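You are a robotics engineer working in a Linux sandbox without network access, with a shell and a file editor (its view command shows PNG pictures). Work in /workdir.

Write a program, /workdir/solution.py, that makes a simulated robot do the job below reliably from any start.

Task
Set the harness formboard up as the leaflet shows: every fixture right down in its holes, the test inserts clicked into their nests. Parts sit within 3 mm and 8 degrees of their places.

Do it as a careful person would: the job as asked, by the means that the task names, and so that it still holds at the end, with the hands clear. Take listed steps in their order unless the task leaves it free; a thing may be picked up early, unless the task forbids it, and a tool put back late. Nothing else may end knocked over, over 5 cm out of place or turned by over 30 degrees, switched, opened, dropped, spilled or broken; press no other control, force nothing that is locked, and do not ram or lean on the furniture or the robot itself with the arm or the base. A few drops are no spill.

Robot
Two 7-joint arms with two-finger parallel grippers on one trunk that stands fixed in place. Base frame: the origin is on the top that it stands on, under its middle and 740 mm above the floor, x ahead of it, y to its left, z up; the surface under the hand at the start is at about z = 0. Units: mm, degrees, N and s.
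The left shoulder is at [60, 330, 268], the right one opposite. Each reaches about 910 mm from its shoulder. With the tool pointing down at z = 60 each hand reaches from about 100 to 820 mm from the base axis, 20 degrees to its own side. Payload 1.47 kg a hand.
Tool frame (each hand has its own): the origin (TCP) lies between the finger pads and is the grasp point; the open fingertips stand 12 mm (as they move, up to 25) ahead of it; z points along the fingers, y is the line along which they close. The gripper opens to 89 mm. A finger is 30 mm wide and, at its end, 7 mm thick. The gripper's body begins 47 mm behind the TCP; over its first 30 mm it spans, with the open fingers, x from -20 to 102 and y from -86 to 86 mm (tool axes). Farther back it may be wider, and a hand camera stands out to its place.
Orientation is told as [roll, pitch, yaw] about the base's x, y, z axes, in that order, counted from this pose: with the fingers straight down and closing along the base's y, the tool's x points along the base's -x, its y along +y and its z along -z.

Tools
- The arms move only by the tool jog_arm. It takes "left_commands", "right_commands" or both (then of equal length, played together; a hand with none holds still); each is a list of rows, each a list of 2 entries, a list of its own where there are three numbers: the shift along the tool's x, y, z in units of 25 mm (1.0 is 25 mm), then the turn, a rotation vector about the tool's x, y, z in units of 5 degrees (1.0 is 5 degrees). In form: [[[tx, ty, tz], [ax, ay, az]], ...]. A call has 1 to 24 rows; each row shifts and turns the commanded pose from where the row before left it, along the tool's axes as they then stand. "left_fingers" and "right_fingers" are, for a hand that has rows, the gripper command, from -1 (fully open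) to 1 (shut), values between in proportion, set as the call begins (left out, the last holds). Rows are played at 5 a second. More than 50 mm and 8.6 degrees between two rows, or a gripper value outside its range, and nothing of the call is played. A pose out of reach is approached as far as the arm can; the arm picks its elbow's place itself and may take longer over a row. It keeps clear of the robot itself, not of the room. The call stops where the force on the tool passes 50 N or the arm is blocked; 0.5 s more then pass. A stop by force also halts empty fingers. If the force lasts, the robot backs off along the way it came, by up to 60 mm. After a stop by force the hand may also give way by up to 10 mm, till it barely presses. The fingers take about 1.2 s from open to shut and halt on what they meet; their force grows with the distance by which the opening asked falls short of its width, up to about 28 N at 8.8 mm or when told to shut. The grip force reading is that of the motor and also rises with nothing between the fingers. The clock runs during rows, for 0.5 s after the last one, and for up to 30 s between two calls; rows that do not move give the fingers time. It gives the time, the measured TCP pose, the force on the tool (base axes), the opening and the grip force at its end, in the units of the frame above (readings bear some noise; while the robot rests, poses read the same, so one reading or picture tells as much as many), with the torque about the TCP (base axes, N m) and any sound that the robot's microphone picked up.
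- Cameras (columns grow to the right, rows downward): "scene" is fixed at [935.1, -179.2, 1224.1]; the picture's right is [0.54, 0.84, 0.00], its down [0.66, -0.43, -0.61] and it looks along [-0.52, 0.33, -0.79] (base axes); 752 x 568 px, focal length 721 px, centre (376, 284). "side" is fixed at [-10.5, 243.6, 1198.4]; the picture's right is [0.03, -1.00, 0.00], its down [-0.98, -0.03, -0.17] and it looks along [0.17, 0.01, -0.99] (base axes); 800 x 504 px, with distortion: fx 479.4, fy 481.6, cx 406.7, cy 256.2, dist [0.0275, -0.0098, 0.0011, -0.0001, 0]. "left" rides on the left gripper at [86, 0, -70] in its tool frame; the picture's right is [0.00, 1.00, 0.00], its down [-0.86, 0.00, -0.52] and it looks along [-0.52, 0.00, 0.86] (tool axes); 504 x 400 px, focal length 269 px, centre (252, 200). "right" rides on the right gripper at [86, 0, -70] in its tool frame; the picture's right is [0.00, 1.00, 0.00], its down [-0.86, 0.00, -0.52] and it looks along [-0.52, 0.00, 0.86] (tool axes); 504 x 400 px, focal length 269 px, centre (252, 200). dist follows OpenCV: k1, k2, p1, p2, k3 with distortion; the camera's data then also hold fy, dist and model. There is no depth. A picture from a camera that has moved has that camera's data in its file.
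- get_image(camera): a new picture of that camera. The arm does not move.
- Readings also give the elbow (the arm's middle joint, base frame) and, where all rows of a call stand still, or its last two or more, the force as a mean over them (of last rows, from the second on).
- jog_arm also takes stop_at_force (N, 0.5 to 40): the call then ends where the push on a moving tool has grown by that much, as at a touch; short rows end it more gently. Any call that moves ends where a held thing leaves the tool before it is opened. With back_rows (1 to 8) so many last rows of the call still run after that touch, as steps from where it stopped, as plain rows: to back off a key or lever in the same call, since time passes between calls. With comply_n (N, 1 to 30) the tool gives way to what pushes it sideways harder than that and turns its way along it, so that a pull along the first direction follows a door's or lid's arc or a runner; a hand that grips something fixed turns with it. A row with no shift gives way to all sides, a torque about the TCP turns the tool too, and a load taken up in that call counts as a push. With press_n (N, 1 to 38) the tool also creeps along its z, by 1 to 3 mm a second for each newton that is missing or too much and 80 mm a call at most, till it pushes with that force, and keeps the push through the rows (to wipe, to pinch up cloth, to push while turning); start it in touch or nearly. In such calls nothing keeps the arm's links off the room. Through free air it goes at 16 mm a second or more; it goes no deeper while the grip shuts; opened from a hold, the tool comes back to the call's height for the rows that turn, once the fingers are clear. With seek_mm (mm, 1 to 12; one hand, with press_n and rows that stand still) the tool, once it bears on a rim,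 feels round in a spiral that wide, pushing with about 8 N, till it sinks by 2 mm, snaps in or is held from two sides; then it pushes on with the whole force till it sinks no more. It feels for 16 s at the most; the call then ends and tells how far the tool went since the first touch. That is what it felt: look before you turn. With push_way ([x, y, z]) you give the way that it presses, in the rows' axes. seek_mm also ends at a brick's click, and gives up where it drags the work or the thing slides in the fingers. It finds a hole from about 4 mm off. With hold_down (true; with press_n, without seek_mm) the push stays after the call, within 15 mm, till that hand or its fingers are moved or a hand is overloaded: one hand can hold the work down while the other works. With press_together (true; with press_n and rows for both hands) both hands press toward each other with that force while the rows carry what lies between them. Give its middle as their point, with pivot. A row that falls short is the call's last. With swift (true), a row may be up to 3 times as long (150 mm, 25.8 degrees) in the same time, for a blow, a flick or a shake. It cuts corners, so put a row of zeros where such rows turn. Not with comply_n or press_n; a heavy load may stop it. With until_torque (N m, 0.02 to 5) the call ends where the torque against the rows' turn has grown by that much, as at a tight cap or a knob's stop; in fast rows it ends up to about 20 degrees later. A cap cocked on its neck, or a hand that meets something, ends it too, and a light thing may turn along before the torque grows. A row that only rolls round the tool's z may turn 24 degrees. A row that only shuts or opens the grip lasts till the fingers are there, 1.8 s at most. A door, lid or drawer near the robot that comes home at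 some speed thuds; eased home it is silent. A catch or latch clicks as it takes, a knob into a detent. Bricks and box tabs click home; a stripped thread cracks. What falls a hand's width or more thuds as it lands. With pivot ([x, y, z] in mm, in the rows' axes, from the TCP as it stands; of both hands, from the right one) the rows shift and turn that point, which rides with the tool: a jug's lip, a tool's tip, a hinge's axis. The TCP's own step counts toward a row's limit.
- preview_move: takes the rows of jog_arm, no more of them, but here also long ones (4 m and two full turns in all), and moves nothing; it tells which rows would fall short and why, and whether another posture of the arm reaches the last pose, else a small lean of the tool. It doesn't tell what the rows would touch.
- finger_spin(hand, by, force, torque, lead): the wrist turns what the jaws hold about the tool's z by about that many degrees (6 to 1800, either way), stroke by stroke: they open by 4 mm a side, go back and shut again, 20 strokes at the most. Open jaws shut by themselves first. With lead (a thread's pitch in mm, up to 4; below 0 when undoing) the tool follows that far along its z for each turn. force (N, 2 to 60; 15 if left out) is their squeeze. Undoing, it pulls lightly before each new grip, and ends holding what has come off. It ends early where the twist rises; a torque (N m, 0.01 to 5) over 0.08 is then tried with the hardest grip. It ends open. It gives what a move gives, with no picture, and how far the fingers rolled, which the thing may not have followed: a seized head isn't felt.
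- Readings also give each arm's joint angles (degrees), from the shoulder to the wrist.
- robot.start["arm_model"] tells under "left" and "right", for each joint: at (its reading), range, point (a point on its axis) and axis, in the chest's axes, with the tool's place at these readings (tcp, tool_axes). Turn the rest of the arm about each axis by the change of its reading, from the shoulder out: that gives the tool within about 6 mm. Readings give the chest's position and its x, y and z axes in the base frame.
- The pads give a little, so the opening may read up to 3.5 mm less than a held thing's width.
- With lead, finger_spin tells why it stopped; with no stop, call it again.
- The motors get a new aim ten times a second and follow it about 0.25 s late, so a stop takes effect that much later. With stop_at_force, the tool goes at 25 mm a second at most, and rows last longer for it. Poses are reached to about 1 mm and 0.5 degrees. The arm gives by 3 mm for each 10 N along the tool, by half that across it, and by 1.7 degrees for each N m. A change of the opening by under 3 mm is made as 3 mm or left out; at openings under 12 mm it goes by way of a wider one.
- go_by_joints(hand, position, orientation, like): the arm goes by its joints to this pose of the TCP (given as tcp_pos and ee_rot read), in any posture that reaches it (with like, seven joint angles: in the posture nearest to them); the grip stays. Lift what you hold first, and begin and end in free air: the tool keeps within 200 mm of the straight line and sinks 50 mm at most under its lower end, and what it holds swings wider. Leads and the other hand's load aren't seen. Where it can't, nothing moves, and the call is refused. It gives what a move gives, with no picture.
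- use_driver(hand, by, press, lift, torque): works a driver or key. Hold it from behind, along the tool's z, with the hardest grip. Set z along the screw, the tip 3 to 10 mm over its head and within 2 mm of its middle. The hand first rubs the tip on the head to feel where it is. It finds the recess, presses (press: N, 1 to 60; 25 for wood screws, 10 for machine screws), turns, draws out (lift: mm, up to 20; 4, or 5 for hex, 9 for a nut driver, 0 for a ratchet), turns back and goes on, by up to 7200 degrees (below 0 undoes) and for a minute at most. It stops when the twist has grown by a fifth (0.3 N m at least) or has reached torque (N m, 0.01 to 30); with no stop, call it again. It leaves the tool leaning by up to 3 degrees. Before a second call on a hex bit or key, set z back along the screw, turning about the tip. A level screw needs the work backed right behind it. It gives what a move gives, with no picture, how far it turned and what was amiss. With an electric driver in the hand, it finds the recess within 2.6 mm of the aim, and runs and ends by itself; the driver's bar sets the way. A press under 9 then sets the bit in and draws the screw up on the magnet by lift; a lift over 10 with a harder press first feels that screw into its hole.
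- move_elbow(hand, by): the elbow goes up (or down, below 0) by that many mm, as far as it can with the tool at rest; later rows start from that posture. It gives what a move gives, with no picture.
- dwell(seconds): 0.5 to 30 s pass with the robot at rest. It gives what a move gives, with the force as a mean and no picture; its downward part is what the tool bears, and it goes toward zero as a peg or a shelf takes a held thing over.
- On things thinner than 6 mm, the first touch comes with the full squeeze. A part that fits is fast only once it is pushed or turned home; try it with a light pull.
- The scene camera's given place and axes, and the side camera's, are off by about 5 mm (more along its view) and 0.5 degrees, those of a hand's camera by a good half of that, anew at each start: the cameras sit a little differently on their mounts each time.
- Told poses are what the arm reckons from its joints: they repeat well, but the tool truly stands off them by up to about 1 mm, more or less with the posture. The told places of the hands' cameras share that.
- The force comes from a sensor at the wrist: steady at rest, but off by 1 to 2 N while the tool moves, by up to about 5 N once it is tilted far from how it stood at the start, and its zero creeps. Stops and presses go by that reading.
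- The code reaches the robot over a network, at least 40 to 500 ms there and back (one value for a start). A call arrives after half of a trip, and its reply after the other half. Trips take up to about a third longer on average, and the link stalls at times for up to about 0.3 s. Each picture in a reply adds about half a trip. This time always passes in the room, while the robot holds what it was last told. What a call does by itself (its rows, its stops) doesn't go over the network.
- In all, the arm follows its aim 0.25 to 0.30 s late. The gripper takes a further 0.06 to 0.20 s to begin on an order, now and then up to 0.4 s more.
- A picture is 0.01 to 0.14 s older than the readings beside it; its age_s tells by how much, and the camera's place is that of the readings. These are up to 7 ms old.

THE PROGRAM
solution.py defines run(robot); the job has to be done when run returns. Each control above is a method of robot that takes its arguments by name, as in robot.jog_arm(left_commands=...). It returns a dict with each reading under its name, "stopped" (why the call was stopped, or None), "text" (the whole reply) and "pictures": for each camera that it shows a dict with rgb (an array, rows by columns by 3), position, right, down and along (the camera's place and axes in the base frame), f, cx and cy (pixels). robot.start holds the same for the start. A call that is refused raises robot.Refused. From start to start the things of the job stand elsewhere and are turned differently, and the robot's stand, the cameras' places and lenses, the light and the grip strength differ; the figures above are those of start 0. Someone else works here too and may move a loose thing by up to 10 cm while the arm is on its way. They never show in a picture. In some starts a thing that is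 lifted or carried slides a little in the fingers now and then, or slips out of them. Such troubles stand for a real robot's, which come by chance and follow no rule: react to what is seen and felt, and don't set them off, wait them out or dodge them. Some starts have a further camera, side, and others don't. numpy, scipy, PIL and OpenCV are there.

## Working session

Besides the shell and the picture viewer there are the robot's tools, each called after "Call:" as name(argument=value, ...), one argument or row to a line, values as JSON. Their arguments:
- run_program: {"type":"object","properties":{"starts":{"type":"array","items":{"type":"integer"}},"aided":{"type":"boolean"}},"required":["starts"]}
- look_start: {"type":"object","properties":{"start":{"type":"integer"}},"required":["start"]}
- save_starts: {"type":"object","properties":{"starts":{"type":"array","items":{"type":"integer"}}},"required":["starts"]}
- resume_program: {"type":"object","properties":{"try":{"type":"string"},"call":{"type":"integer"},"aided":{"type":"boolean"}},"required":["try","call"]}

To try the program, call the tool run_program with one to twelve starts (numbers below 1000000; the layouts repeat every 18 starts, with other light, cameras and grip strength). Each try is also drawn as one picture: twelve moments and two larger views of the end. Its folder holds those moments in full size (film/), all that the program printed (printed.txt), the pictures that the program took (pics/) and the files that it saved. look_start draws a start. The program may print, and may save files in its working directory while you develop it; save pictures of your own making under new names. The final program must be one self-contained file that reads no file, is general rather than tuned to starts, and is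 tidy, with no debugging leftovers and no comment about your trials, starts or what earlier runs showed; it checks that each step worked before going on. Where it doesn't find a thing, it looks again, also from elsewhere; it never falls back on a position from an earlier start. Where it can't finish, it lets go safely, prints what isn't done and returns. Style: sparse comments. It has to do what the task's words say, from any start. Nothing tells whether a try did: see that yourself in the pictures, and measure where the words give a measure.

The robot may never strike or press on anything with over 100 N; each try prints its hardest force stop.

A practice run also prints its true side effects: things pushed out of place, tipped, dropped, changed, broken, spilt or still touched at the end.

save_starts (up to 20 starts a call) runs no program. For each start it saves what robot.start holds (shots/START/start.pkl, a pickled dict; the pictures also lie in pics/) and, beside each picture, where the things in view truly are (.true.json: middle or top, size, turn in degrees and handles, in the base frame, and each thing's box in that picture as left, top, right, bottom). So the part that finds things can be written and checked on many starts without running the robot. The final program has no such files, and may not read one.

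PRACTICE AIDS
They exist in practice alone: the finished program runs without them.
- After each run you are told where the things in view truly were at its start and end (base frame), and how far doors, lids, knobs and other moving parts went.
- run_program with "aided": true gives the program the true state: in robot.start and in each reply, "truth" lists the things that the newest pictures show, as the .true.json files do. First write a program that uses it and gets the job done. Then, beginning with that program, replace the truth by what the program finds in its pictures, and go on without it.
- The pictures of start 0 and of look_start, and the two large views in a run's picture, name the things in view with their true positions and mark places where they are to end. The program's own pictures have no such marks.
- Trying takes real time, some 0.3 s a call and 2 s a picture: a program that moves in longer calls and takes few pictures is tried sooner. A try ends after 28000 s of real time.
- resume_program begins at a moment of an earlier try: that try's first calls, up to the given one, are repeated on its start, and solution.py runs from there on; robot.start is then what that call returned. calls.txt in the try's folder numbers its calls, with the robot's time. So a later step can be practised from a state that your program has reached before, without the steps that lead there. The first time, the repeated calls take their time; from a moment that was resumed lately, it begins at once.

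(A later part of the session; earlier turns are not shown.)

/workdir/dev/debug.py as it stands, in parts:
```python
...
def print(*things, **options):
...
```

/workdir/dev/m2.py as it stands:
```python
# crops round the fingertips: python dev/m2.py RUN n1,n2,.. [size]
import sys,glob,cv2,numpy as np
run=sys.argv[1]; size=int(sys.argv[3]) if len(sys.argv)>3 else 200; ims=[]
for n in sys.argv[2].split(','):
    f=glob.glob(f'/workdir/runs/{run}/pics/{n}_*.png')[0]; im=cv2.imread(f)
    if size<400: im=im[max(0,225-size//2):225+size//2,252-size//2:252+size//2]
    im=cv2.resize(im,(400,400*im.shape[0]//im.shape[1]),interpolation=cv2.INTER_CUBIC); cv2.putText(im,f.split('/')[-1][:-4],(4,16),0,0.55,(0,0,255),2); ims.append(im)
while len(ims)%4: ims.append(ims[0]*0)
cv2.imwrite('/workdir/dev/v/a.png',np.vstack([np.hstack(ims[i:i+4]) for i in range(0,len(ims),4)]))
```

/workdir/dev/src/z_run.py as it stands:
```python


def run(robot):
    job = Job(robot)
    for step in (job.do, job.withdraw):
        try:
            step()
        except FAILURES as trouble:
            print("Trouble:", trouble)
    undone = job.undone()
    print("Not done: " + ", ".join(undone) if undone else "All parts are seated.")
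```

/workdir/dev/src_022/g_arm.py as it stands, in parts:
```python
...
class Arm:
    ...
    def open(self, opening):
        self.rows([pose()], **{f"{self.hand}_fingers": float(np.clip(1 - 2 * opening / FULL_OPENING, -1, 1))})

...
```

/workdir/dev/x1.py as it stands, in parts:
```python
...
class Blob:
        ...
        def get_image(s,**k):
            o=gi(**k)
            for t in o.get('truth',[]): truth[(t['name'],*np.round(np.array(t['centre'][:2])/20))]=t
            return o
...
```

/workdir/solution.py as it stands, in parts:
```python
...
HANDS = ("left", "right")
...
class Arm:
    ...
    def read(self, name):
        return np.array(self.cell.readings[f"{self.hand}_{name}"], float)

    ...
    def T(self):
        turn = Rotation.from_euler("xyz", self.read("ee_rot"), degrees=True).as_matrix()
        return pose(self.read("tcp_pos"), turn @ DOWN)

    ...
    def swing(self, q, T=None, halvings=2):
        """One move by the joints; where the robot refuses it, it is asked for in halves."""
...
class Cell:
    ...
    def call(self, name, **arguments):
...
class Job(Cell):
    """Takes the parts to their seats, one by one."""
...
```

View /workdir/runs/036_start88/film.png

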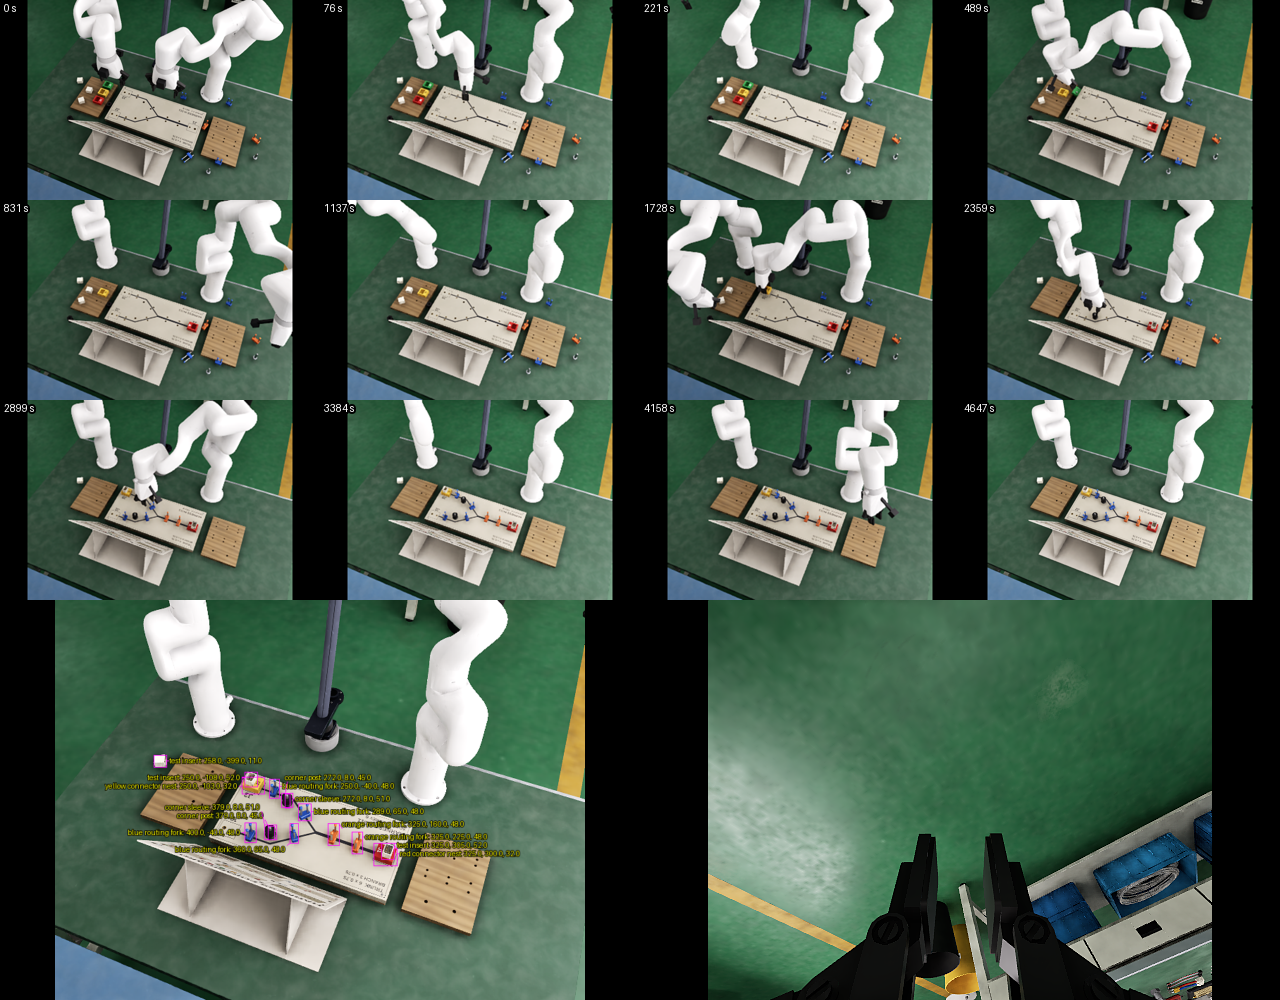

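```bash
cd /workdir && sed -n 1230,1362p solution.py; echo ....; sed -n 1635,1690p solution.py
```

```text
    def find_furniture(self):
        for arm in self.arms:
            arm.jog(shifted(arm.T, Z * max(0, 380 - arm.T[2, 3])), 30)
        for arm in sorted(self.arms, key=lambda arm: -arm.kin.side * arm.T[1, 3]):
            arm.park()
        views = [self.scene()]
        for attempt in range(3):
            for arm in self.arms:
                target = np.array([380 - 40 * attempt, arm.kin.side * (200 - 80 * attempt), 0])
                views += filter(None, [self.look_at(target, 560, 10, views[1:], arms=[arm])])
            for view in views:
                view.slack = 5
            board, fit = find_flat(BOARD, views, np.array([300, 0, 0]), (120, 440), range(-8, 9, 2))
            leaflet, shown = find_flat(LEAFLET, views, board[:3, 3] + [300, 0, 0], (120, 240), range(-20, 21, 2))
            board, fit = refine(BOARD, board, views, [(LEAFLET, leaflet)], flat_prior(board, 10, 2))
            if fit > 0.5 and shown > 0.45:
                self.board, self.leaflet, self.headroom = board, leaflet, 105.0
                self.racks = [board @ pose([0, y, 0]) for y in (-365, 365)]
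                return
        raise Trouble("the board and its leaflet were not found")

    def calibrate(self, arm):
        """Finds how the hand's camera truly sits, from pictures of the board's print."""
        views, tools = [], []
        nearest = np.clip(arm.kin.shoulder[1] - self.board[1, 3], -330, 330) * 0.1
        for shot in range(11):
            target = apply(self.board, [0, nearest + (-120, 120, 0, 60, -60)[shot % 5], BOARD_TOP])
            view = self.look_at(target, (270, 220)[shot % 2], (25, 38, 15)[shot % 3], views, arms=[arm])
            if view:
                views.append(view)
                tools.append(arm.T)
            if view and len(views) >= 6:
                mount, board, agreeing = calibrate_camera(tools, views, arm.mount, self.board)
                if len(agreeing) >= 5:
                    arm.mount, arm.board, arm.gain = mount, board, white_balance(agreeing, board)
                    return
        raise Trouble(f"the {arm.hand} camera could not be calibrated")

    def showing(self, point, distance, ignore=None):
        """The pictures, nearest first, that show a point from within that distance."""
        spots, things = point + grid((-8, 8), (-8, 8), [5]), self.things(ignore)
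        views = sorted(self.views, key=lambda view: np.linalg.norm(view.eye - point))
        return [view for view in views
                if np.linalg.norm(view.eye - point) < distance and view.shows(spots, things).mean() > 0.7]

    def inspect(self, kind, centre, span=16):
        """Fits a part near the centre to close pictures from different sides."""
        views, things = self.showing(centre, 300)[:3], self.things()
        for _ in range(3):
            if any(angle_between(a.eye - centre, b.eye - centre) > 50 for a, b in itertools.combinations(views, 2)):
                break
            views += filter(None, [self.look_at(centre, 220, 42, views)])
        if not views:
            return None
        T, fit = fit_part(kind, views, centre, span, things)
        if DOUBTFUL - 0.1 < fit < SURE:
            views += filter(None, [self.look_at(T[:3, 3], 190, 40, views)])
        if np.abs(T[:3, 3] - centre).max() > span - 4 or fit < SURE:
            T, fit = max((T, fit), fit_part(kind, views, T[:3, 3], 12, things), key=lambda found: found[1])
        if fit < DOUBTFUL or not self.vacant(T[None, :3, 3])[0]:
            return None
        T = squared(SHAPES[kind], T, views, things)
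        fit *= 0.7 ** sum(name == kind and np.linalg.norm(place - T[:3, 3]) < 8 for name, place in self.doubts)
        return Part(kind, self.find_mouth(T, views) if kind == "insert" else T, fit)

    def find_mouth(self, T, views):
        """The insert's pose with its z through the open end."""
        faces, things = [Z, -Z, Y, -Y], self.things()
        for wanted in faces + [None]:
            values = [openness(T, face, views, things) for face in faces]
            if wanted is None or max(value or 0 for value in values) > OPEN_END + 0.04:
                break
            if openness(T, wanted, views, things) is None and T[2, :3] @ wanted > -0.5:
                normal = T[:3, :3] @ wanted
                views += filter(None, [self.look_at(T[:3, 3], 210, 48 * (1 - abs(normal[2])), facing=normal)])
        mouth = faces[np.argmax([OPEN_END if value is None else value for value in values])]
        T = T @ pose(R=np.c_[X, np.cross(mouth, X), mouth])
        return squared(INSERT, refine(INSERT, T, views, things)[0], views, things)

    def loose(self, kind):
        return [part for part in self.parts if part.kind == kind and part.slot is None]

    def missing(self, kind, least=0.0):
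        """How many parts of a kind are neither seated nor found with at least that fit."""
        known = [part for part in self.parts if part.kind == kind and (part.slot is not None or part.fit > least)]
        return sum(name == kind for name, _, _ in PLAN) - len(known)

    def gather(self, kind, chart, tried, least):
        """Takes a closer look at the likeliest places of a kind's missing parts, and keeps the best fits."""
        def fresh(point):
            known = tried + [part.place for part in self.parts if (SHAPES[kind], part.shape) not in MATES]
            return all(np.linalg.norm((point - p)[:2]) > 14 for p in known) and self.vacant(point[None])[0]

        rough = []
        for point in itertools.islice(filter(fresh, chart.peaks(kind)), 8 + 2 * self.missing(kind)):
            views = self.showing(point, 600)[:3]
            if views:
                rough.append(Part(kind, *fit_part(kind, views, point + 5 * Z, 16, self.things())))
        for guess in sorted(rough, key=lambda part: -part.fit):
            if guess.fit < least or self.missing(kind, SURE) <= 0:
                break
            if fresh(guess.place) and not any(map(guess.overlaps, self.parts)):
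                tried.append(guess.place)
                part = self.inspect(kind, guess.place)
                if part and not any(map(part.overlaps, self.parts)):
                    self.parts.append(part)
        while self.missing(kind) < 0:
            self.parts.remove(min(self.loose(kind), key=lambda part: part.fit))

    def survey(self, kinds, near=None):
        """Looks over the bench, beginning near a place if one is given, until all parts of those kinds are found."""
        self.views, tried = [], {kind: [] for kind in kinds}
        chart = Chart([335, self.board[1, 3]], (375, 655), self.furniture())
        interest = self.vacant(chart.points) * np.where(np.abs(chart.points[:, 2] - BOARD_TOP - 15) < 1, 0.4, 1)
        interest *= np.exp(-(((chart.points - self.board[:3, 3]) / [330, 640, 999]) ** 4).sum(1))
        if near is not None:
            closeness = np.exp(-np.sum((chart.points - near)[:, :2] ** 2, 1) / 130 ** 2)
            interest, chart.bias = (interest > 0) * (0.03 * interest + closeness), 1 + 2 * closeness
        for attempt, shots in enumerate((9, 4, 5, 5, 5) if near is None else (2, 3, 7, 5, 5)):
            for _ in range(shots):
                target = chart.next_target(interest, 90 if shots > 6 else 40)
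                view = self.look_at(target, 340, 12 + 6 * attempt, self.showing(target, 450)[:3])
                if view:
                    chart.add(view)
            for kind in sorted(kinds, key=lambda kind: PAINTS[kind][1][0], reverse=True):
                if self.missing(kind, SURE):
                    self.gather(kind, chart, tried[kind], 0.3 - 0.05 * attempt)
            if not any(self.missing(kind, SURE - 0.04 * attempt) for kind in kinds):
                return


# ---------------------------------------------------------------- ways to hold a part

....
def free_spots(cell, part, racks):
    """Roomy places on the table, and on the racks if these are allowed, well apart and best first."""
    points = grid(np.arange(130, 641, 15), cell.board[1, 3] + np.arange(-555, 556, 15), [0])
    room, things = np.full(len(points), 110.0), cell.things(part) + cell.frame()
    for shape, T in things:
        inside = (shape.high - np.abs(apply(inv(T), points)))[:, :2].min(1)
        on_top = (inside > 35) & (shape is RACK and racks)
        points[on_top, 2] = RACK_TOP
        distance = shape.distance(apply(inv(T), points * [1, 1, 0] + 14 * Z)) + 25 * (shape in (RACK, BOARD))
        room = np.where(on_top, room, np.minimum(room, distance))
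    radii = np.array([np.linalg.norm((points - arm.kin.shoulder)[:, :2], axis=1) for arm in cell.arms])
    score = room - np.abs(radii - 470).min(0) / 6 - np.abs(points[:, 1] - cell.board[1, 3]) / 20
    score[(room < 65) | ~cell.vacant(points)] = -np.inf
    spots = []
    while len(spots) < 6 and np.isfinite(score.max()):
        spots.append(points[score.argmax()])
        score[np.linalg.norm(points - spots[-1], axis=1) < 170] = -np.inf
    return spots


# The sides that may be up when a part is put down on the way, with a cost for the risk that it topples or rolls.
STATIONS = {NEST: [(Z, 0.5), (Y, 0), (-Y, 0)], INSERT: [(Z, 0), (X, 0), (Y, 0)], POST: [(Z, 1), (X, 1)],
            SLEEVE: [(Z, 0), (X, 4)], WIDE_FORK: [(X, 0), (Z, 1)], NARROW_FORK: [(X, 0), (Z, 1)]}


def stations(cell, part, grips, fetch, onward):
    """Sets of poses in which to put a part down, cheapest first with the move that follows.

    fetch is the cost for each hand, way round and grip of getting the part; onward is its next site."""
    shape, things, options = part.shape, cell.things(part), []
    for up, risk in STATIONS[shape] + [(part.T[2, :3], 8)]:
        if any(cost < risk + 2 for cost, _ in options):
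            continue
        R, yaws = align(up, Z), spins(shape)[::2] if up is Z else range(0, 360, 30)
        for spot in free_spots(cell, part, not (shape in PINS and up[2] > 0.5)):
            place = spot - Z * ((shape.vertices @ R[2]).min() - 0.3)
            poses = np.array([likenesses(shape, pose(place, rot(Z, yaw) @ R)) for yaw in yaws])

            def leg(grips, costs, entry):
                use = np.isfinite(costs).any((0, 1))
                site = Site(cell, shape, np.vstack(poses), things, grips, use, entry, PLAYS[:1])
                here = site.costs.reshape(2, 2, *poses.shape[:2], -1).min(3)
                return (here + (costs + grips.costs)[:, :, None]).min((0, 1, 3))

            there = leg(grips, fetch, ON_TOP) + risk
            if np.isfinite(there).any():
                options += zip(there + np.minimum(leg(onward.grips, onward.best, None), 14 - 2 * up[2]), poses)
    return [poses for cost, poses in sorted(options, key=lambda option: option[0]) if np.isfinite(cost)]


# ---------------------------------------------------------------- the job

PATIENCE = 4400.0


def held_prior(T, tool, slide, swing):
```

```bash
cd /workdir && python dev/m2.py 036_start88 256,272,287,305,308,311,314,317,323,326,330,334 420; ls runs/036_start88 runs/036_start88/pics | head -20; for n in 287 305 308 311 314 317; do cat runs/036_start88/pics/${n}_left.json | python -c "import json,sys; d=json.load(sys.stdin); print($n, d.get('position'), d.get('along'))"; done; sed -n 249,266p runs/036_start88/calls.txt
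```

```text
runs/036_start88:
calls.txt
film
film.png
pics
printed.txt
solution.py

runs/036_start88/pics:
000_left.json
000_left.png
000_right.json
000_right.png
000_scene.json
000_scene.png
000_side.json
000_side.png
014_scene.json
014_scene.png
021_left.json
287 [256.7, -267.3, 173.0] [0.0004, 0.7377, -0.6751]
305 [617.0, 496.6, 347.0] [-0.1563, 0.1613, -0.9745]
308 [564.7, 575.8, 347.1] [-0.1952, 0.117, -0.9737]
311 [521.3, 621.7, 346.6] [-0.2182, 0.0634, -0.9738]
314 [765.2, 367.1, 322.3] [-0.3132, 0.3154, -0.8958]
317 [435.3, 605.6, 347.8] [-0.1606, 0.1603, -0.9739]
249 496.6 s jog_arm
250 497.8 s jog_arm
251 498.7 s jog_arm
252 499.6 s jog_arm
253 500.5 s jog_arm
254 502.0 s jog_arm
255 504.1 s jog_arm
256 505.8 s jog_arm
257 507.7 s jog_arm
258 510.0 s go_by_joints
259 512.6 s go_by_joints
260 514.1 s go_by_joints
261 515.6 s go_by_joints
262 518.2 s dwell
263 521.0 s go_by_joints
264 522.1 s dwell
265 522.3 s get_image
266 524.0 s go_by_joints
```

View /workdir/dev/v/a.png

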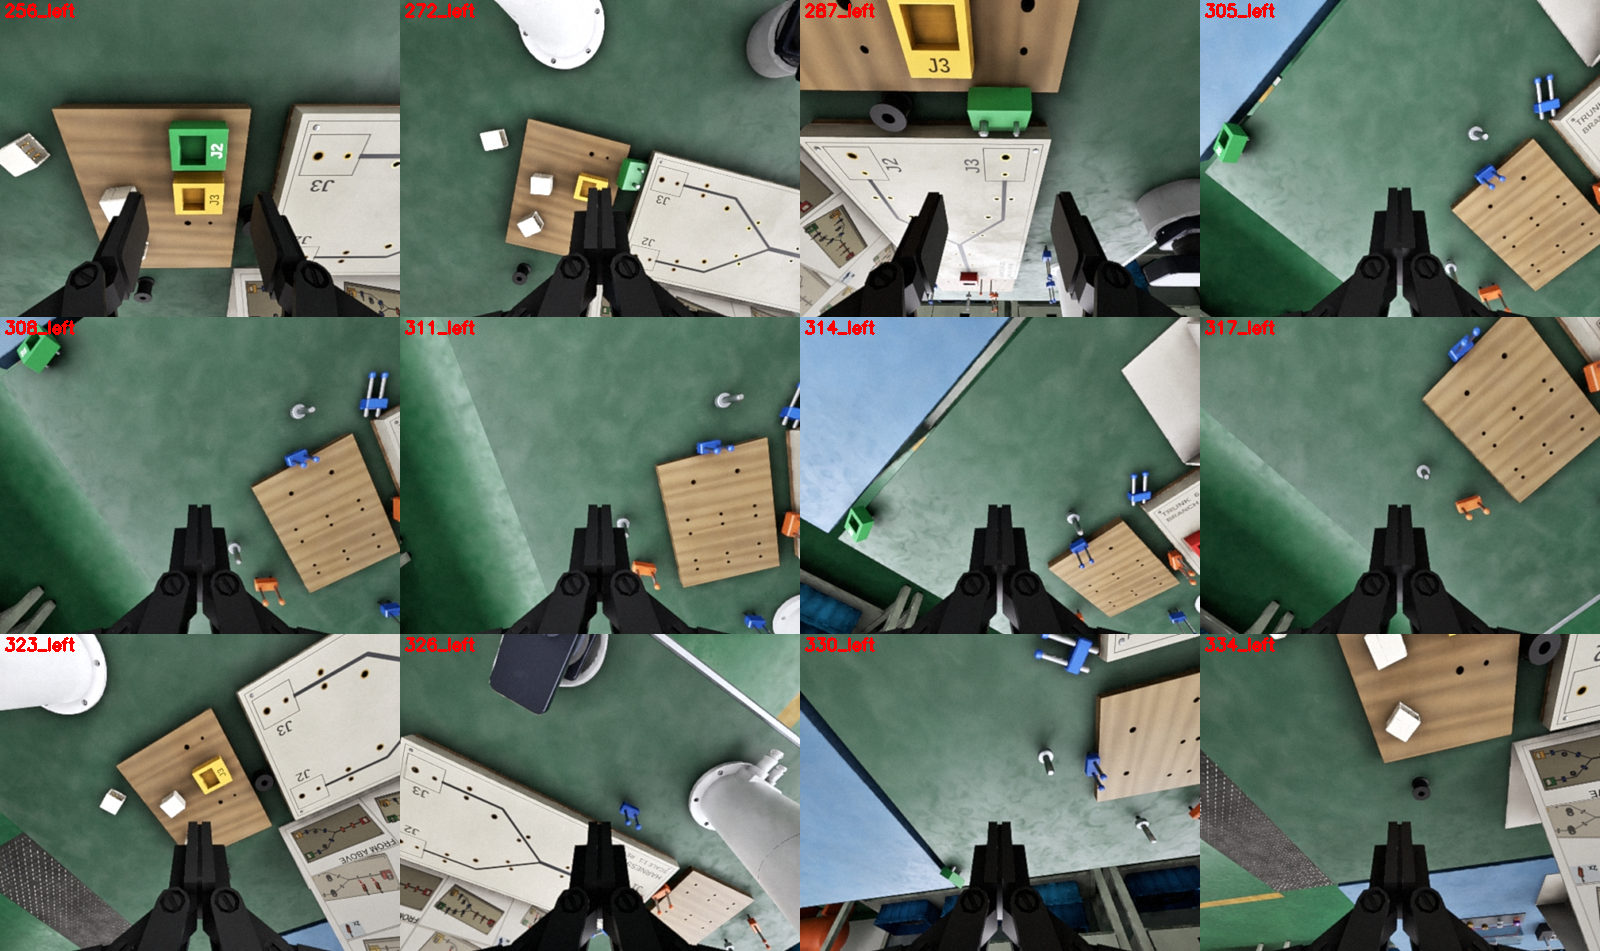

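```bash
cd /workdir && grep -n "class Chart" solution.py; sed -n "$(grep -n '^PAINTS' solution.py | cut -d: -f1),+12p" solution.py; sed -n "$(grep -n 'class Chart' solution.py | cut -d: -f1),+95p" solution.py; cat dev/final.sh dev/build.sh dev/ed.py
```

```text
752:class Chart:
PAINTS = {"red nest": [(-14, 9), (0.62, 2), (0, 2), (0.15, 2)],
          "green nest": [(110, 146), (0.58, 2), (0, 2), (0.12, 2)],
          "yellow nest": [(33, 66), (0.76, 2), (0, 2), (0.2, 2)],
          "orange fork": [(9, 30), (0.8, 2), (0, 2), (0.3, 2)],
          "blue fork": [(200, 250), (0.55, 2), (0.3, 2), (0.15, 2)],
          "insert": [(-99, 400), (0, 2), (-1, 0.17), (0.5, 2)],
          "post": [(-99, 400), (0, 2), (-1, 0.11), (0.3, 2)],
          "sleeve": [(-99, 400), (-1, 2), (-1, 0.14), (-1, 0.33)]}
PALE = ("insert", "post")
PAPER = np.array([221, 214, 198])


class View:
class Chart:
    """A map of the bench from above that gathers where the pictures show each kind's colour.

    On the pale board, pale parts show by their shadows instead."""
    CELL = 4.0

    def __init__(self, centre, span, things):
        axes = [np.arange(c - s, c + s + 1, self.CELL) for c, s in zip(centre, span)]
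        self.size, self.things = tuple(map(len, axes)), things
        self.points = grid(*axes, [0])
        for shape, T in things:
            if shape in (BOARD, RACK):
                self.points[(np.abs(apply(inv(T), self.points))[:, :2] < shape.high[:2]).all(1), 2] = shape.high[2]
        self.points[:, 2] += 15
        self.seen, self.bias = np.zeros(len(self.points)), np.ones(len(self.points))
        self.votes = {kind: np.zeros((2, len(self.points))) for kind in SHAPES}

    def add(self, view):
        index = np.flatnonzero(view.shows(self.points, self.things))
        ray = self.points[index] - view.eye
        behind = self.points[index] + ray * 13 / np.abs(ray[:, 2:])
        free = view.shows(behind, [thing for thing in self.things if thing[0] not in (BOARD, RACK)])
        index, ray, behind = index[free], ray[free], behind[free]
        weight = np.minimum(1, 330 / np.linalg.norm(ray, axis=1)) ** 3
        paper = ~in_sight(view.eye, behind + ray * 5 / np.abs(ray[:, 2:]), [t for t in self.things if t[0] is BOARD])
        columns, rows = np.rint(view.project(self.points[index])).astype(int).T
        self.seen[index] += weight
        feet = np.clip(view.project(self.points[index] - 11 * Z), 0, view.size - 1).astype(int)
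        shade = view.shade()[feet[:, 1], feet[:, 0]]
        for kind, votes in self.votes.items():
            hit = np.where(paper & (kind in PALE), shade, view.paint(kind)[rows, columns])
            votes[:, index] += [weight * hit, weight]

    def peaks(self, kind):
        """Places, likeliest first, where the kind's colour stands out in a patch of its size."""
        hit, total = self.votes[kind].reshape(2, *self.size)
        size = {NEST: 11, INSERT: 8, SLEEVE: 7}.get(SHAPES[kind], 5) / self.CELL
        share = hit / (total + 0.08)
        score = ndimage.gaussian_filter(share, size) - ndimage.gaussian_filter(share, 2.2 * size)
        index = np.flatnonzero((score == ndimage.maximum_filter(score, 9)) & (score > 0.04))
        return self.points[index[np.argsort(-score.ravel()[index] * self.bias[index])]]

    def next_target(self, interest, blur):
        """The middle of the least seen stretch; interest in it fades."""
        unseen = (interest * np.exp(-self.seen)).reshape(self.size)
        need = ndimage.gaussian_filter(unseen, blur / self.CELL, mode="constant")
        target = self.points[(need.ravel() * (interest > 0)).argmax()]
        interest *= 1 - 0.6 * np.exp(-np.sum((self.points - target) ** 2, 1) / (2 * blur) ** 2)
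        return target


def squared(shape, T, views, things):
    """The pose set square on a level top, where the pictures bear that out."""
    up = T[2, :3]
    axis = np.sign(up) * (np.abs(up) == np.abs(up).max())
    if shape is SLEEVE and abs(up[2]) < 0.5:
        axis = unit(up * [1, 1, 0])
    level = pose(T[:3, 3], align(T[:3, :3] @ axis, Z) @ T[:3, :3])
    tops = np.array([0, RACK_TOP, BOARD_TOP, RACK_TOP - 12 if shape in PINS and axis[2] > 0 else 0])
    rise = min(tops - apply(level, shape.vertices)[:, 2].min(), key=abs)
    if angle_between(up, axis) > 4.5 or abs(rise) > 3.5:
        return T
    level = shifted(level, Z * rise)
    level, support = refine(shape, level, views, things, flat_prior(level, 5, 10, 0.3), (3, 2, 1.5, 1.5))
    return level if support > refine(shape, T, views, things, reaches=[1.5])[1] - 0.12 else T


def openness(T, face, views, things):
    """How much an insert's face (own-frame normal) looks like the open end with its pins; None if out of sight."""
    a, b = np.diag(INSERT.high)[face == 0]
    across = grid(*[np.linspace(-0.68, 0.68, 16)] * 2)
    points, ramp = apply(T, face * INSERT.high + across @ [a, b]), np.c_[np.ones(len(across)), across]
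    values = []
    for view in views:
        facing = unit(view.eye - points.mean(0)) @ T[:3, :3] @ face
        if facing > 0.4 and view.scale(T[:3, 3]) > 0.75 and view.shows(points, things).mean() > 0.9:
            patch = sample(view.rgb, view.project(points)[None])[0].astype(float)
            grey, gold = patch.mean(1), (patch[:, 0] - patch[:, 2]) / (patch[:, 0] + 20)
            grain = (grey - ramp @ np.linalg.lstsq(ramp, grey, rcond=None)[0]).std() / (grey.mean() + 20)
            values.append(grain + np.ptp(np.percentile(gold, (20, 90))))
    return np.mean(values) if values else None


class Part:
    def __init__(self, kind, T, fit):
        self.kind, self.shape, self.T, self.fit = kind, SHAPES[kind], T, fit
        self.slot, self.presses = None, 0

    @property
    def place(self):
        return self.T[:3, 3]

    def overlaps(self, other):
        if (self.shape, other.shape) in MATES or (other.shape, self.shape) in MATES:
            return False
        inner = apply(inv(other.T) @ self.T, self.shape.points)
cd /workdir; cat dev/src/[a-z]_*.py | grep -v '^ *note(' > solution.py
python - <<'PY'
import ast,re,builtins
s=open('/workdir/solution.py').read(); t=ast.parse(s)
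print(len(s.splitlines()),'lines; longest',max(map(len,s.splitlines())),'; suspicious:',re.findall(r'note\(|[^._]open\(|pickle|truth|traceback',s))
loads={n.id for n in ast.walk(t) if isinstance(n,ast.Name) and isinstance(n.ctx,ast.Load)}
attrs={n.attr for n in ast.walk(t) if isinstance(n,ast.Attribute) and isinstance(n.ctx,ast.Load)}
top=set()
for n in t.body:
    if isinstance(n,(ast.Import,ast.ImportFrom)): top|={(a.asname or a.name) for a in n.names}
    elif isinstance(n,(ast.FunctionDef,ast.ClassDef)): top.add(n.name)
    elif isinstance(n,ast.Assign): top|={m.id for x in n.targets for m in ast.walk(x) if isinstance(m,ast.Name)}
print('unused globals',top-loads-{'run'})
print('unused methods',{f.name for c in t.body if isinstance(c,ast.ClassDef) for f in c.body if isinstance(f,ast.FunctionDef) and f.name not in attrs and f.name[:2]!='__'})
print('unread attributes',{n.attr for n in ast.walk(t) if isinstance(n,ast.Attribute) and isinstance(n.ctx,ast.Store)}-attrs)
for f in [f for f in t.body if isinstance(f,ast.FunctionDef)]+[f for c in t.body if isinstance(c,ast.ClassDef) for f in c.body if isinstance(f,ast.FunctionDef)]:
    st={n.id for n in ast.walk(f) if isinstance(n,ast.Name) and isinstance(n.ctx,ast.Store)}|{a.arg for a in ast.walk(f) if isinstance(a,ast.arg)}|{n.name for n in ast.walk(f) if isinstance(n,(ast.FunctionDef,ast.ExceptHandler)) and n is not f and n.name}
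    ld={n.id for n in ast.walk(f) if isinstance(n,ast.Name) and isinstance(n.ctx,ast.Load)}
    if st-ld-{'_','self'}: print('unused in',f.name,st-ld-{'_','self'})
    if ld-st-top-set(dir(builtins)): print('UNDEFINED in',f.name,ld-st-top-set(dir(builtins)))
PY
python -c "import sys; sys.dont_write_bytecode=True; import solution"
cd /workdir && cat dev/src/[a-y]_*.py dev/debug.py dev/src/z_run.py > solution.py && python -c "import solution" && rm -rf __pycache__
def edit(f,*pairs):
    p=f'/workdir/dev/{f}.py' if '/' in f or f in('debug','dl') else f'/workdir/dev/src/{f}.py'
    s=open(p).read()
    for a,b in pairs:
        assert s.count(a)==1,(f,a,s.count(a))
        s=s.replace(a,b)
    open(p,'w').write(s)
```

```bash
cd /workdir && sed -n 1363,1634p solution.py
```

```text
def patch(x, y, z):
    """Points a millimetre apart over (low, high) ranges; a single number is a half size."""
    return grid(*[np.arange(-s, s + 0.1) if np.isscalar(s) else np.arange(s[0], s[1] + 0.1) for s in (x, y, z)])


def fork_faces(span):
    ends = np.vstack([patch(2, (y - 2, y + 2), 0) for y in (-span, span)])
    return [(X, 16, patch(0, span + 4.5, (-18, -7)), 0), (Y, 2 * span + 12, patch(6.5, 0, (-18, -7)), 0),
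            (Z, 63, ends, 1.5)]


# Where the pads may bear: closing direction, width, the points of the two faces, and a cost.
FACES = {NEST: [(Y, 40, patch(23, 0, (-3, 15)), 0), (-Y, 40, patch(23, 0, (-3, 15)), 0),
                (X, 48, patch(0, 19, (-3, 15)), 0), (-X, 48, patch(0, 19, (-3, 15)), 0)],
         INSERT: [(X, 22, patch(0, 13, 14), 0), (Y, 28, patch(10, 0, 14), 0), (Z, 30, patch(10, 13, 0), 0.5)],
         POST: [(Y, 10, patch(0, 0, (-6, 26)), 0), (Y, 19, patch(0, 0, (-16.5, -8.5)), 0), (Z, 58, patch(3, 3, 0), 2)],
         SLEEVE: [(Y, 26.8, patch(0, 0, 12.5), 0), (Z, 26, patch(9, 9, 0), 0.5)],
         WIDE_FORK: fork_faces(13), NARROW_FORK: fork_faces(9)}


def likenesses(shape, T):
    """The poses that look the same as T."""
    step = {NEST: 360, POST: 15, SLEEVE: 15}.get(shape, 180)
    if step == 15 and abs(T[2, 2]) < 0.98:
        side, step = unit(np.cross(Z, T[:3, 2])), 180
        T = pose(T[:3, 3], np.c_[np.cross(side, T[:3, 2]), side, T[:3, 2]])
    turns = [rot(Z, spin) for spin in range(0, 360, step)]
    return T @ all_poses([(0, 0, 0)], turns + [R @ rot(Y, 180) for R in turns if shape is SLEEVE])


class Grips:
    """Tool poses in a part's frame, with the jaws' widths and costs. Those of one family differ only in place."""

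    def __init__(self, poses, widths, costs, families):
        self.poses, self.widths, self.costs, self.families = map(np.array, (poses, widths, costs, families))


@functools.cache
def grips_of(shape):
    rows = []
    for family, ((y, width, points, extra), pitch) in enumerate(itertools.product(FACES[shape], range(0, 181, 15))):
        z = rot(y, pitch) @ (X if y[2] else -Z)
        x = np.cross(y, z)
        u, v, hand = points @ x, points @ z, np.vstack([finger_spheres(width), BODY])
        for side, depth in grid(np.arange(-12, 13, 2 if width != 10 and np.ptp(v) < 32 else 4), np.arange(4, 29, 1.25)):
            side, tip = side + u.mean(), v.min() + depth
            held = (np.abs(u - side) < 14.5) & (v < tip - 0.7)
            spread = np.sqrt(u[held].var() + v[held].var()) if held.any() else 0
            H = pose(side * x + (tip - tip_reach(width)) * z, np.c_[x, y, z])
            if spread > 2.1 and clearance(carry(H[None], hand), [(shape, pose())])[0] > -0.3:
                lever = np.linalg.norm(points[held].mean(0)[:2])
                cost = 4 / spread + lever / 25 + abs(u[held].mean() - side) / 30 + 0.04 * max(0, 12 - depth)
                rows.append((H, width, cost + extra, family))
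    return Grips(*zip(*rows))


# ---------------------------------------------------------------- choosing how to move a part

FLIP = pose(R=rot(Z, 180))
# Heights over its seat at which a part meets its holes and between which it may be let go; and how deep it sinks.
Entry = namedtuple("Entry", "meets lowest highest sinks")
ENTRY = {**dict.fromkeys(PINS, Entry(12, 0.5, 6.5, 12)), INSERT: Entry(11, 2, 5, 11), SLEEVE: Entry(36, 0.5, 22, 0)}
ON_TOP = Entry(0, 0, 12, 0)
PLAYS = (6.0, 3.0)
# A hand at a part: the part's pose, the tool's, the jaws' play, and the pose and posture from which it comes down.
Stance = namedtuple("Stance", "arm part tool width play top posture")


def finger_room(tools, widths, play, things, floor=0.0):
    room = np.full(len(tools), FAR)
    for width in np.unique(widths):
        spheres = np.vstack([finger_spheres(width), finger_spheres(width + 2 * play), BODY + [0, 0, 0, 3]])
        index = np.flatnonzero(widths == width)
        for some in batches(len(index), 800):
            room[index[some]] = clearance(carry(tools[index[some]], spheres), things, floor)
    return room


def lowest_tips(tools, widths):
    tips = tools[..., 2, 3] + tools[..., 2, 2] * tip_reach(widths)
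    return tips - 15 * np.abs(tools[..., 2, 0]) - (widths / 2 + 7) * np.abs(tools[..., 2, 1])


def release_height(shape, T, tools, widths, entry):
    """How far over its resting pose T a part is let go, so that the fingertips stay off the surface."""
    surface = apply(T, shape.vertices)[:, 2].min() + entry.sinks
    return np.maximum(surface + 1.8 - lowest_tips(tools, widths), entry.lowest)


def reach_costs(arm, tools, things):
    """How awkward the tool poses are for an arm; infinite where it can't take them."""
    cost = np.full(len(tools), np.inf)
    index = np.flatnonzero(np.linalg.norm(tools[:, :3, 3] - 200 * tools[:, :3, 2] - arm.kin.shoulder, axis=1) < 800)
    if len(index):
        q, ok = arm.kin.postures(tools[index])
        index, q = index[ok], q[ok]
    if len(index):
        room, own = arm.margins(q, PALM, things)
        awkward = arm.effort(q) + np.clip(1 - room / 25, 0, 1) + 4 * np.clip(1 - own / 50, 0, 1) ** 2
        cost[index] = np.where((room > 0) & (own > SELF_MARGIN - 5), awkward, np.inf)
    return cost


def setback_costs(arm, tools):
    """Tool poses like those that went wrong before cost more."""
    cost = np.zeros(tools.shape[:-2])
    for T, penalty in arm.setbacks:
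        distance = np.linalg.norm(tools[..., :3, 3] - T[:3, 3], axis=-1)
        turned = np.sum(tools[..., :3, :3] * T[:3, :3], axis=(-1, -2)) < 1 + 2 * np.cos(np.radians(10))
        cost += penalty * np.exp(-(distance / 12) ** 2) * ~turned
    return cost


class Site:
    """Poses of a part at one place, and what it costs each hand, either way round, to hold it there by each grip.

    With an entry, the part is brought there and may be let go a little higher where the fingers need the room."""

    def __init__(self, cell, shape, poses, things, grips=None, use=True, entry=None, plays=PLAYS):
        self.cell, self.poses, self.things, self.plays = cell, poses, things, plays
        self.grips = grips = grips or grips_of(shape)
        tools = poses[:, None] @ grips.poses
        widths = np.broadcast_to(grips.widths, tools.shape[:2])
        self.rises, self.depth = np.zeros(widths.shape), entry.meets if entry else 0
        if entry:
            self.rises = release_height(shape, poses[0], tools, widths, entry)
            tools[..., 2, 3] += self.rises
            use = use & (self.rises <= entry.highest)
        tilt, roll = np.degrees(np.arccos(np.clip(-tools[..., 2, 2], -1, 1))), np.abs(tools[..., 2, 1])
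        most_roll = 0.2 if shape in (POST, SLEEVE) else 0.65
        use = use & (tilt < 68) & (roll < most_roll) & (lowest_tips(tools, widths) > 1.4)

        def near(shapes):
            return [(s, T) for s, T in shapes if s.distance(apply(inv(T), poses[:1, :3, 3]))[0] < 130]

        cost, self.room = np.full(widths.shape, np.inf), np.full(widths.shape, -np.inf)
        for k, play in enumerate(plays):
            todo = use & (cost > 0.7)
            self.room[todo] = room = finger_room(tools[todo], widths[todo], play, near(things))
            cost[todo] = np.minimum(cost[todo], np.where(room > 1.4, 1.2 / np.maximum(room, 1) + 0.6 * k, np.inf))
        todo, body = np.isfinite(cost), near([(MAST, pose()), *(arm.column for arm in cell.arms)])
        if body:
            own = finger_room(tools[todo], widths[todo], plays[-1], body, -np.inf)
            cost[todo] += np.where(own > SELF_MARGIN, 5 * np.clip(1 - own / ROOMY, 0, 1) ** 2, np.inf)
        cost += 0.5 * (tilt / 45) ** 2 + 2 * roll + self.rises / (20 if self.depth else 3)
        self.costs, todo = np.full((2, 2, *cost.shape), np.inf, np.float32), np.isfinite(cost)
        self.costs[:, :, todo] = [[cost[todo] + setback_costs(arm, tools[todo] @ T) for T in (pose(), FLIP)]
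                                  for arm in cell.arms]
        groups = [(p, members) for family in np.unique(grips.families)
                  for members in [np.flatnonzero(grips.families == family)]
                  for p in np.flatnonzero(np.isfinite(cost[:, members]).any(1))]
        if groups:
            tools = np.array([tools[p, m[(cost[p, m] + grips.costs[m]).argmin()]] for p, m in groups])
            for a, arm in enumerate(cell.arms):
                reach = reach_costs(arm, np.vstack([tools, tools @ FLIP]), things).reshape(2, -1)
                for (p, members), both in zip(groups, reach.T):
                    self.costs[a, :, p, members] += both

    @property
    def best(self):
        """The least cost for each hand, way round and grip."""
        return self.costs.min(2)

    @property
    def usable(self):
        return np.isfinite(self.costs).any((0, 1, 2))

    def only(self, arm):
        """Rules out all but that hand, the way round that the grips give."""
        self.costs[self.cell.arms.index(arm.other)] = self.costs[:, 1] = np.inf
        return self

    def skewed_grips(self):
        """Slightly shifted and turned variants of the grips that leave the fingers most room."""
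        index = np.argsort(-self.room.max(0), kind="stable")[:200]
        skews = grid((-1, 0, 1), range(-6, 7, 2))
        poses = self.grips.poses[index, None] @ np.array([pose(X * x, rot(Z, turn)) for x, turn in skews])
        widths, costs, families = (np.repeat(a[index, None], len(skews), 1)
                                   for a in (self.grips.widths, self.grips.costs, self.grips.families))
        return Grips(poses.reshape(-1, 4, 4), widths.ravel(), (costs + np.abs(skews[:, 1]) / 10).ravel(),
                     (20 * families + skews[:, 1]).ravel())

    def stance(self, a, flip, grip):
        """The checked stance for a choice of hand, way round and grip, or None."""
        costs, arm, width = self.costs[a, flip], self.cell.arms[a], self.grips.widths[grip]
        for p in np.argsort(costs[:, grip])[:4]:
            if np.isinf(costs[p, grip]):
                break
            part = shifted(self.poses[p], Z * self.rises[p, grip])
            tool = part @ self.grips.poses[grip] @ (FLIP if flip else pose())
            room = [finger_room(tool[None], np.array([width]), play, self.things)[0] for play in self.plays]
            for play in self.plays[0 if room[0] > min(3, room[-1]) - 0.3 else -1:]:
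                way = way_down(arm, tool, width + 2 * play, max(self.depth - self.rises[p, grip], 0), self.things)
                if way:
                    return Stance(arm, part, tool, width, play, *way)
            alike = (self.grips.families == self.grips.families[grip])
            costs[p, alike] += 0.15
            costs[p, alike & (np.linalg.norm(self.grips.poses - self.grips.poses[grip], axis=(1, 2)) < 3.5)] = np.inf
        return None


def way_down(arm, tool, opening, depth, things):
    """The pose over the bench from which the tool can come down in the plane of its fingers, and the posture there."""
    q, ok = arm.kin.postures(tool[None])
    if not ok[0]:
        return None
    up, hand = upward(tool), np.vstack([PALM + [0, 0, 0, 2], finger_spheres(opening)])
    height = max(arm.cell.headroom - (carry(tool[None], hand)[0] @ [0, 0, 1, -1]).min(), depth + 40) / up[2]
    outward, ways = unit((tool[:3, 3] - arm.kin.shoulder) * [1, 1, 0]), []
    for aside in (0, -100 * tool[:3, 2] * [1, 1, 0], 60 * outward, -60 * outward):
        middle = shifted(tool, up * (depth + 25))
        top = shifted(tool, up * height + aside)
        way = np.array([blend(tool, middle, s) for s in (0, 0.3, 0.6)]
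                       + [blend(middle, top, s) for s in np.linspace(0, 1, 6)])
        path, ok = arm.kin.solve(way, np.repeat(q, len(way), 0))
        if ok.all():
            room, own = arm.margins(path, hand, things)
            if room.min() > 1.2 and room[-1] > 10 and own.min() > SELF_MARGIN:
                ways.append((own[-1], top, path[-1]))
                if own[-1] > ROOMY:
                    break
    return max(ways, key=lambda way: way[0])[1:] if ways else None


def choose(*sites, rounds=60):
    """The cheapest checked stances at the sites that share one hand and grip, with their cost."""
    for _ in range(rounds):
        total = sum(site.best for site in sites) + sites[0].grips.costs
        choice = np.unravel_index(total.argmin(), total.shape)
        if np.isinf(total[choice]):
            break
        stances = list(itertools.takewhile(bool, (site.stance(*choice) for site in sites)))
        if len(stances) == len(sites):
            return total[choice], stances
    return np.inf, None


def estimate(*sites):
    return (sum(site.best for site in sites) + sites[0].grips.costs).min()


def pushes(cell, part, length=35):
    """Ways (arm, tool pose, stroke), best first, to push a part with shut fingertips to where it can be gripped."""
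    things, points, options = cell.things(part), apply(part.T, part.shape.points), []
    floor, body = points[:, 2].min(), np.c_[points, np.zeros(len(points))]
    leans = grid(range(0, 360, 90), range(-45, 46, 15), range(-30, 31, 15))
    for heading in range(0, 360, 20):
        way = rot(Z, heading) @ X
        path = body[points[:, 2] > floor + 3] + np.linspace(0, length, 5)[:, None, None] * [*way, 0]
        room = clearance(path, things + cell.frame())
        if room.min() < np.clip(room[0], 0, 2.5) - 0.4:
            continue
        tools = np.array([pose(R=rot(Z, heading + yaw) @ rot(Y, pitch) @ rot(X, roll) @ DOWN)
                          for yaw, pitch, roll in leans])
        tools[:, 2, 3] = floor + 2.5 - lowest_tips(tools, 0)
        for tool, spheres in zip(tools, carry(tools, finger_spheres(0))):
            tool[:2, 3] = (part.place - spheres[spheres[:, 2] < floor + 10, :3].mean(0))[:2]
            low = spheres[spheres[:, 2] - spheres[:, 3] < points[:, 2].max() + 2]
            tool[:3, 3] -= way * (4 + (low @ [*way, 1]).max() + tool[:3, 3] @ way - (points @ way).min())
        stroke, cost = way * (length + 4), np.abs(leans[:, 1:]).sum(1) / 60 + (leans[:, 0] % 180 == 0) - room[-1] / 10
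        shut = np.zeros(len(tools))
        free = np.min([finger_room(shifted(tools, stroke * s), shut, 0, things) for s in (0, 0.5, 1)], 0) > 2
        if free.any():
            pushed = likenesses(part.shape, shifted(part.T, way * length))
            cost += min(12, estimate(Site(cell, part.shape, pushed, things)))
            for arm in cell.arms:
                reach = np.maximum(*(reach_costs(arm, shifted(tools[free], stroke * s), things) for s in (0, 1)))
                total = cost[free] + reach + setback_costs(arm, tools[free])
                options += [(c, arm, tool, stroke) for c, tool in zip(total, tools[free]) if np.isfinite(c)]
    return [option[1:] for option in sorted(options, key=lambda option: option[0])]
```

```bash
cd /workdir
cat dev/src/[a-y]_*.py | grep -v '^ *note(' > /tmp/base.py
cat > dev/probe3.py <<'EOF'


def run(robot):
    job = Job(robot)
    arm = job.arms[0]
    print("start", robot.start["t"], arm.hand, arm.T[:3, 3].round(), arm.q.round(), robot.start.get("stopped"))
    print(robot.start["text"][:900])
    q0 = np.array([20., -5, 0, 105, 0, 70, 0]) * [arm.kin.sense, 1, 1, 1, 1, 1, 1]
    q0[0] = arm.q[0]
    arm.swing(q0)
    t = job.readings["t"]
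    for _ in range(3):
        job.call("dwell", seconds=0.5)
        print("dwell", round(job.readings["t"] - t, 2)); t = job.readings["t"]
    for joint in (0, 6):
        sign = 1
        for d in (2, 4, 8, 12, 16, 24, 32, 48, 64):
            for sign in (1, -1):
                q = arm.q.copy(); q[joint] += sign * d
                p = arm.T[:3, 3].copy()
                arm.swing(q)
                print(joint, d, "mm", np.linalg.norm(arm.T[:3, 3] - p).round(), "t", round(job.readings["t"] - t, 2)); t = job.readings["t"]
    print(job.readings["text"][:600])
EOF
cat /tmp/base.py dev/probe3.py > solution.py; python -c "import sys; sys.dont_write_bytecode=True; import solution"; grep -n "sense\|def postures\|def solve" solution.py | head
```

```text
544:        self.sense, self.side = np.sign(self.axes[0, 2]), np.sign(self.shoulder[1])
567:    def solve(self, targets, q, rounds=36, margin=7):
590:    def postures(self, targets):
595:        q[:, 0] = self.sense * np.degrees(np.arctan2(wrist[:, 1], wrist[:, 0]))
948:        return np.array([140 * self.kin.side * self.kin.sense, -5, 0, 105, 0, 70, 0])
2154:    q0 = np.array([20., -5, 0, 105, 0, 70, 0]) * [arm.kin.sense, 1, 1, 1, 1, 1, 1]
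```

Call:
resume_program(
  try="036_start88",
  call=261,
)

```text
start 88: the program crashed; ended at 516 s after 0 calls; force stops 0; side effects: none; picture: runs/037_start88/film.png
truly, at the start (base frame, mm): orange routing fork middle [287.0, 356.0, 32.0], turned 72.0 degrees; orange routing fork middle [269.0, 611.0, 32.0], turned -25.0 degrees; blue routing fork middle [474.0, 325.0, 8.0], turned 150.0 degrees; blue routing fork middle [156.0, 195.0, 32.0], turned 3.0 degrees; blue routing fork middle [104.0, 436.0, 32.0], turned 162.0 degrees; blue routing fork middle [450.0, 469.0, 32.0], turned -5.0 degrees; corner post middle [511.0, 438.0, 29.0], turned 158.0 degrees; corner sleeve middle [349.0, -160.0, 13.0], turned 103.0 degrees; corner post middle [361.0, 625.0, 29.0], turned -135.0 degrees; corner sleeve middle [502.0, -310.0, 13.0], turned -64.0 degrees; red connector nest middle [350.0, -225.0, 20.0], turned -90.0 degrees; green connector nest middle [240.0, -225.0, 20.0], turned -90.0 degrees; yellow connector nest middle [295.0, -225.0, 20.0], turned -90.0 degrees; test insert middle [385.0, -310.0, 27.0], turned -48.0 degrees; test insert middle [258.0, -399.0, 11.0], turned -65.0 degrees; test insert middle [308.0, -305.0, 27.0], turned 98.0 degrees
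truly, at the end (base frame, mm): orange routing fork middle [287.0, 356.0, 32.0], turned 72.0 degrees; orange routing fork middle [269.0, 611.0, 32.0], turned -25.0 degrees; blue routing fork middle [474.0, 325.0, 8.0], turned 150.0 degrees; blue routing fork middle [156.0, 195.0, 32.0], turned 3.0 degrees; blue routing fork middle [104.0, 436.0, 32.0], turned 162.0 degrees; blue routing fork middle [450.0, 469.0, 32.0], turned -5.0 degrees; corner post middle [511.0, 438.0, 29.0], turned 158.0 degrees; corner sleeve middle [349.0, -160.0, 13.0], turned 103.0 degrees; corner post middle [361.0, 625.0, 29.0], turned -135.0 degrees; corner sleeve middle [502.0, -310.0, 13.0], turned -64.0 degrees; red connector nest middle [325.0, 300.0, 32.0], turned 90.0 degrees; green connector nest middle [758.0, 715.0, 16.0], turned -76.0 degrees; yellow connector nest middle [295.0, -225.0, 20.0], turned -90.0 degrees; test insert middle [385.0, -310.0, 27.0], turned -48.0 degrees; test insert middle [258.0, -399.0, 11.0], turned -65.0 degrees; test insert middle [308.0, -305.0, 27.0], turned 98.0 degrees
Traceback (most recent call last):
  File "solution.py", line 2150, in run
    job = Job(robot)
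  File "solution.py", line 1711, in __init__
    super().__init__(robot)
    ~~~~~~~~~~~~~~~~^^^^^^^
  File "solution.py", line 1176, in __init__
    self.arms = [Arm(self, hand) for hand in HANDS]
                 ~~~^^^^^^^^^^^^
  File "solution.py", line 913, in __init__
    self.mount = inv(self.T) @ camera_pose(start["pictures"][hand])
                                           ~~~~~~~~~~~~~~~~~^^^^^^
KeyError: 'left'
```

```bash
cd /workdir && python - <<'EOF'
s=open('dev/probe3.py').read()
s=s.replace("    job = Job(robot)\n","    robot.start['pictures'] = {h: robot.get_image(camera=h)['pictures'][h] for h in HANDS}\n    job = Job(robot)\n")
open('dev/probe3.py','w').write(s)
EOF
cat dev/src/[a-y]_*.py | grep -v '^ *note(' > /tmp/base.py; cat /tmp/base.py dev/probe3.py > solution.py; python -c "import sys; sys.dont_write_bytecode=True; import solution"; sed -n 905,920p solution.py
```

```text
class Arm:
    """One arm with its gripper and camera. `load` is the held part and its pose in the tool's frame."""

    def __init__(self, cell, hand):
        self.cell, self.hand, self.load, self.width = cell, hand, None, 0.0
        start = cell.robot.start
        self.kin = Kinematics(start["arm_model"][hand], pose(start["chest position"], np.array(start["chest axes"]).T))
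        self.column = (GUARDED_COLUMN, pose(self.kin.shoulder * [1, 1, 0]))
        self.mount = inv(self.T) @ camera_pose(start["pictures"][hand])
        self.aim, self.top, self.board, self.gain = self.T, None, None, 1.0
        self.setbacks, self.trail = [], []

    def read(self, name):
        return np.array(self.cell.readings[f"{self.hand}_{name}"], float)

    @property
```

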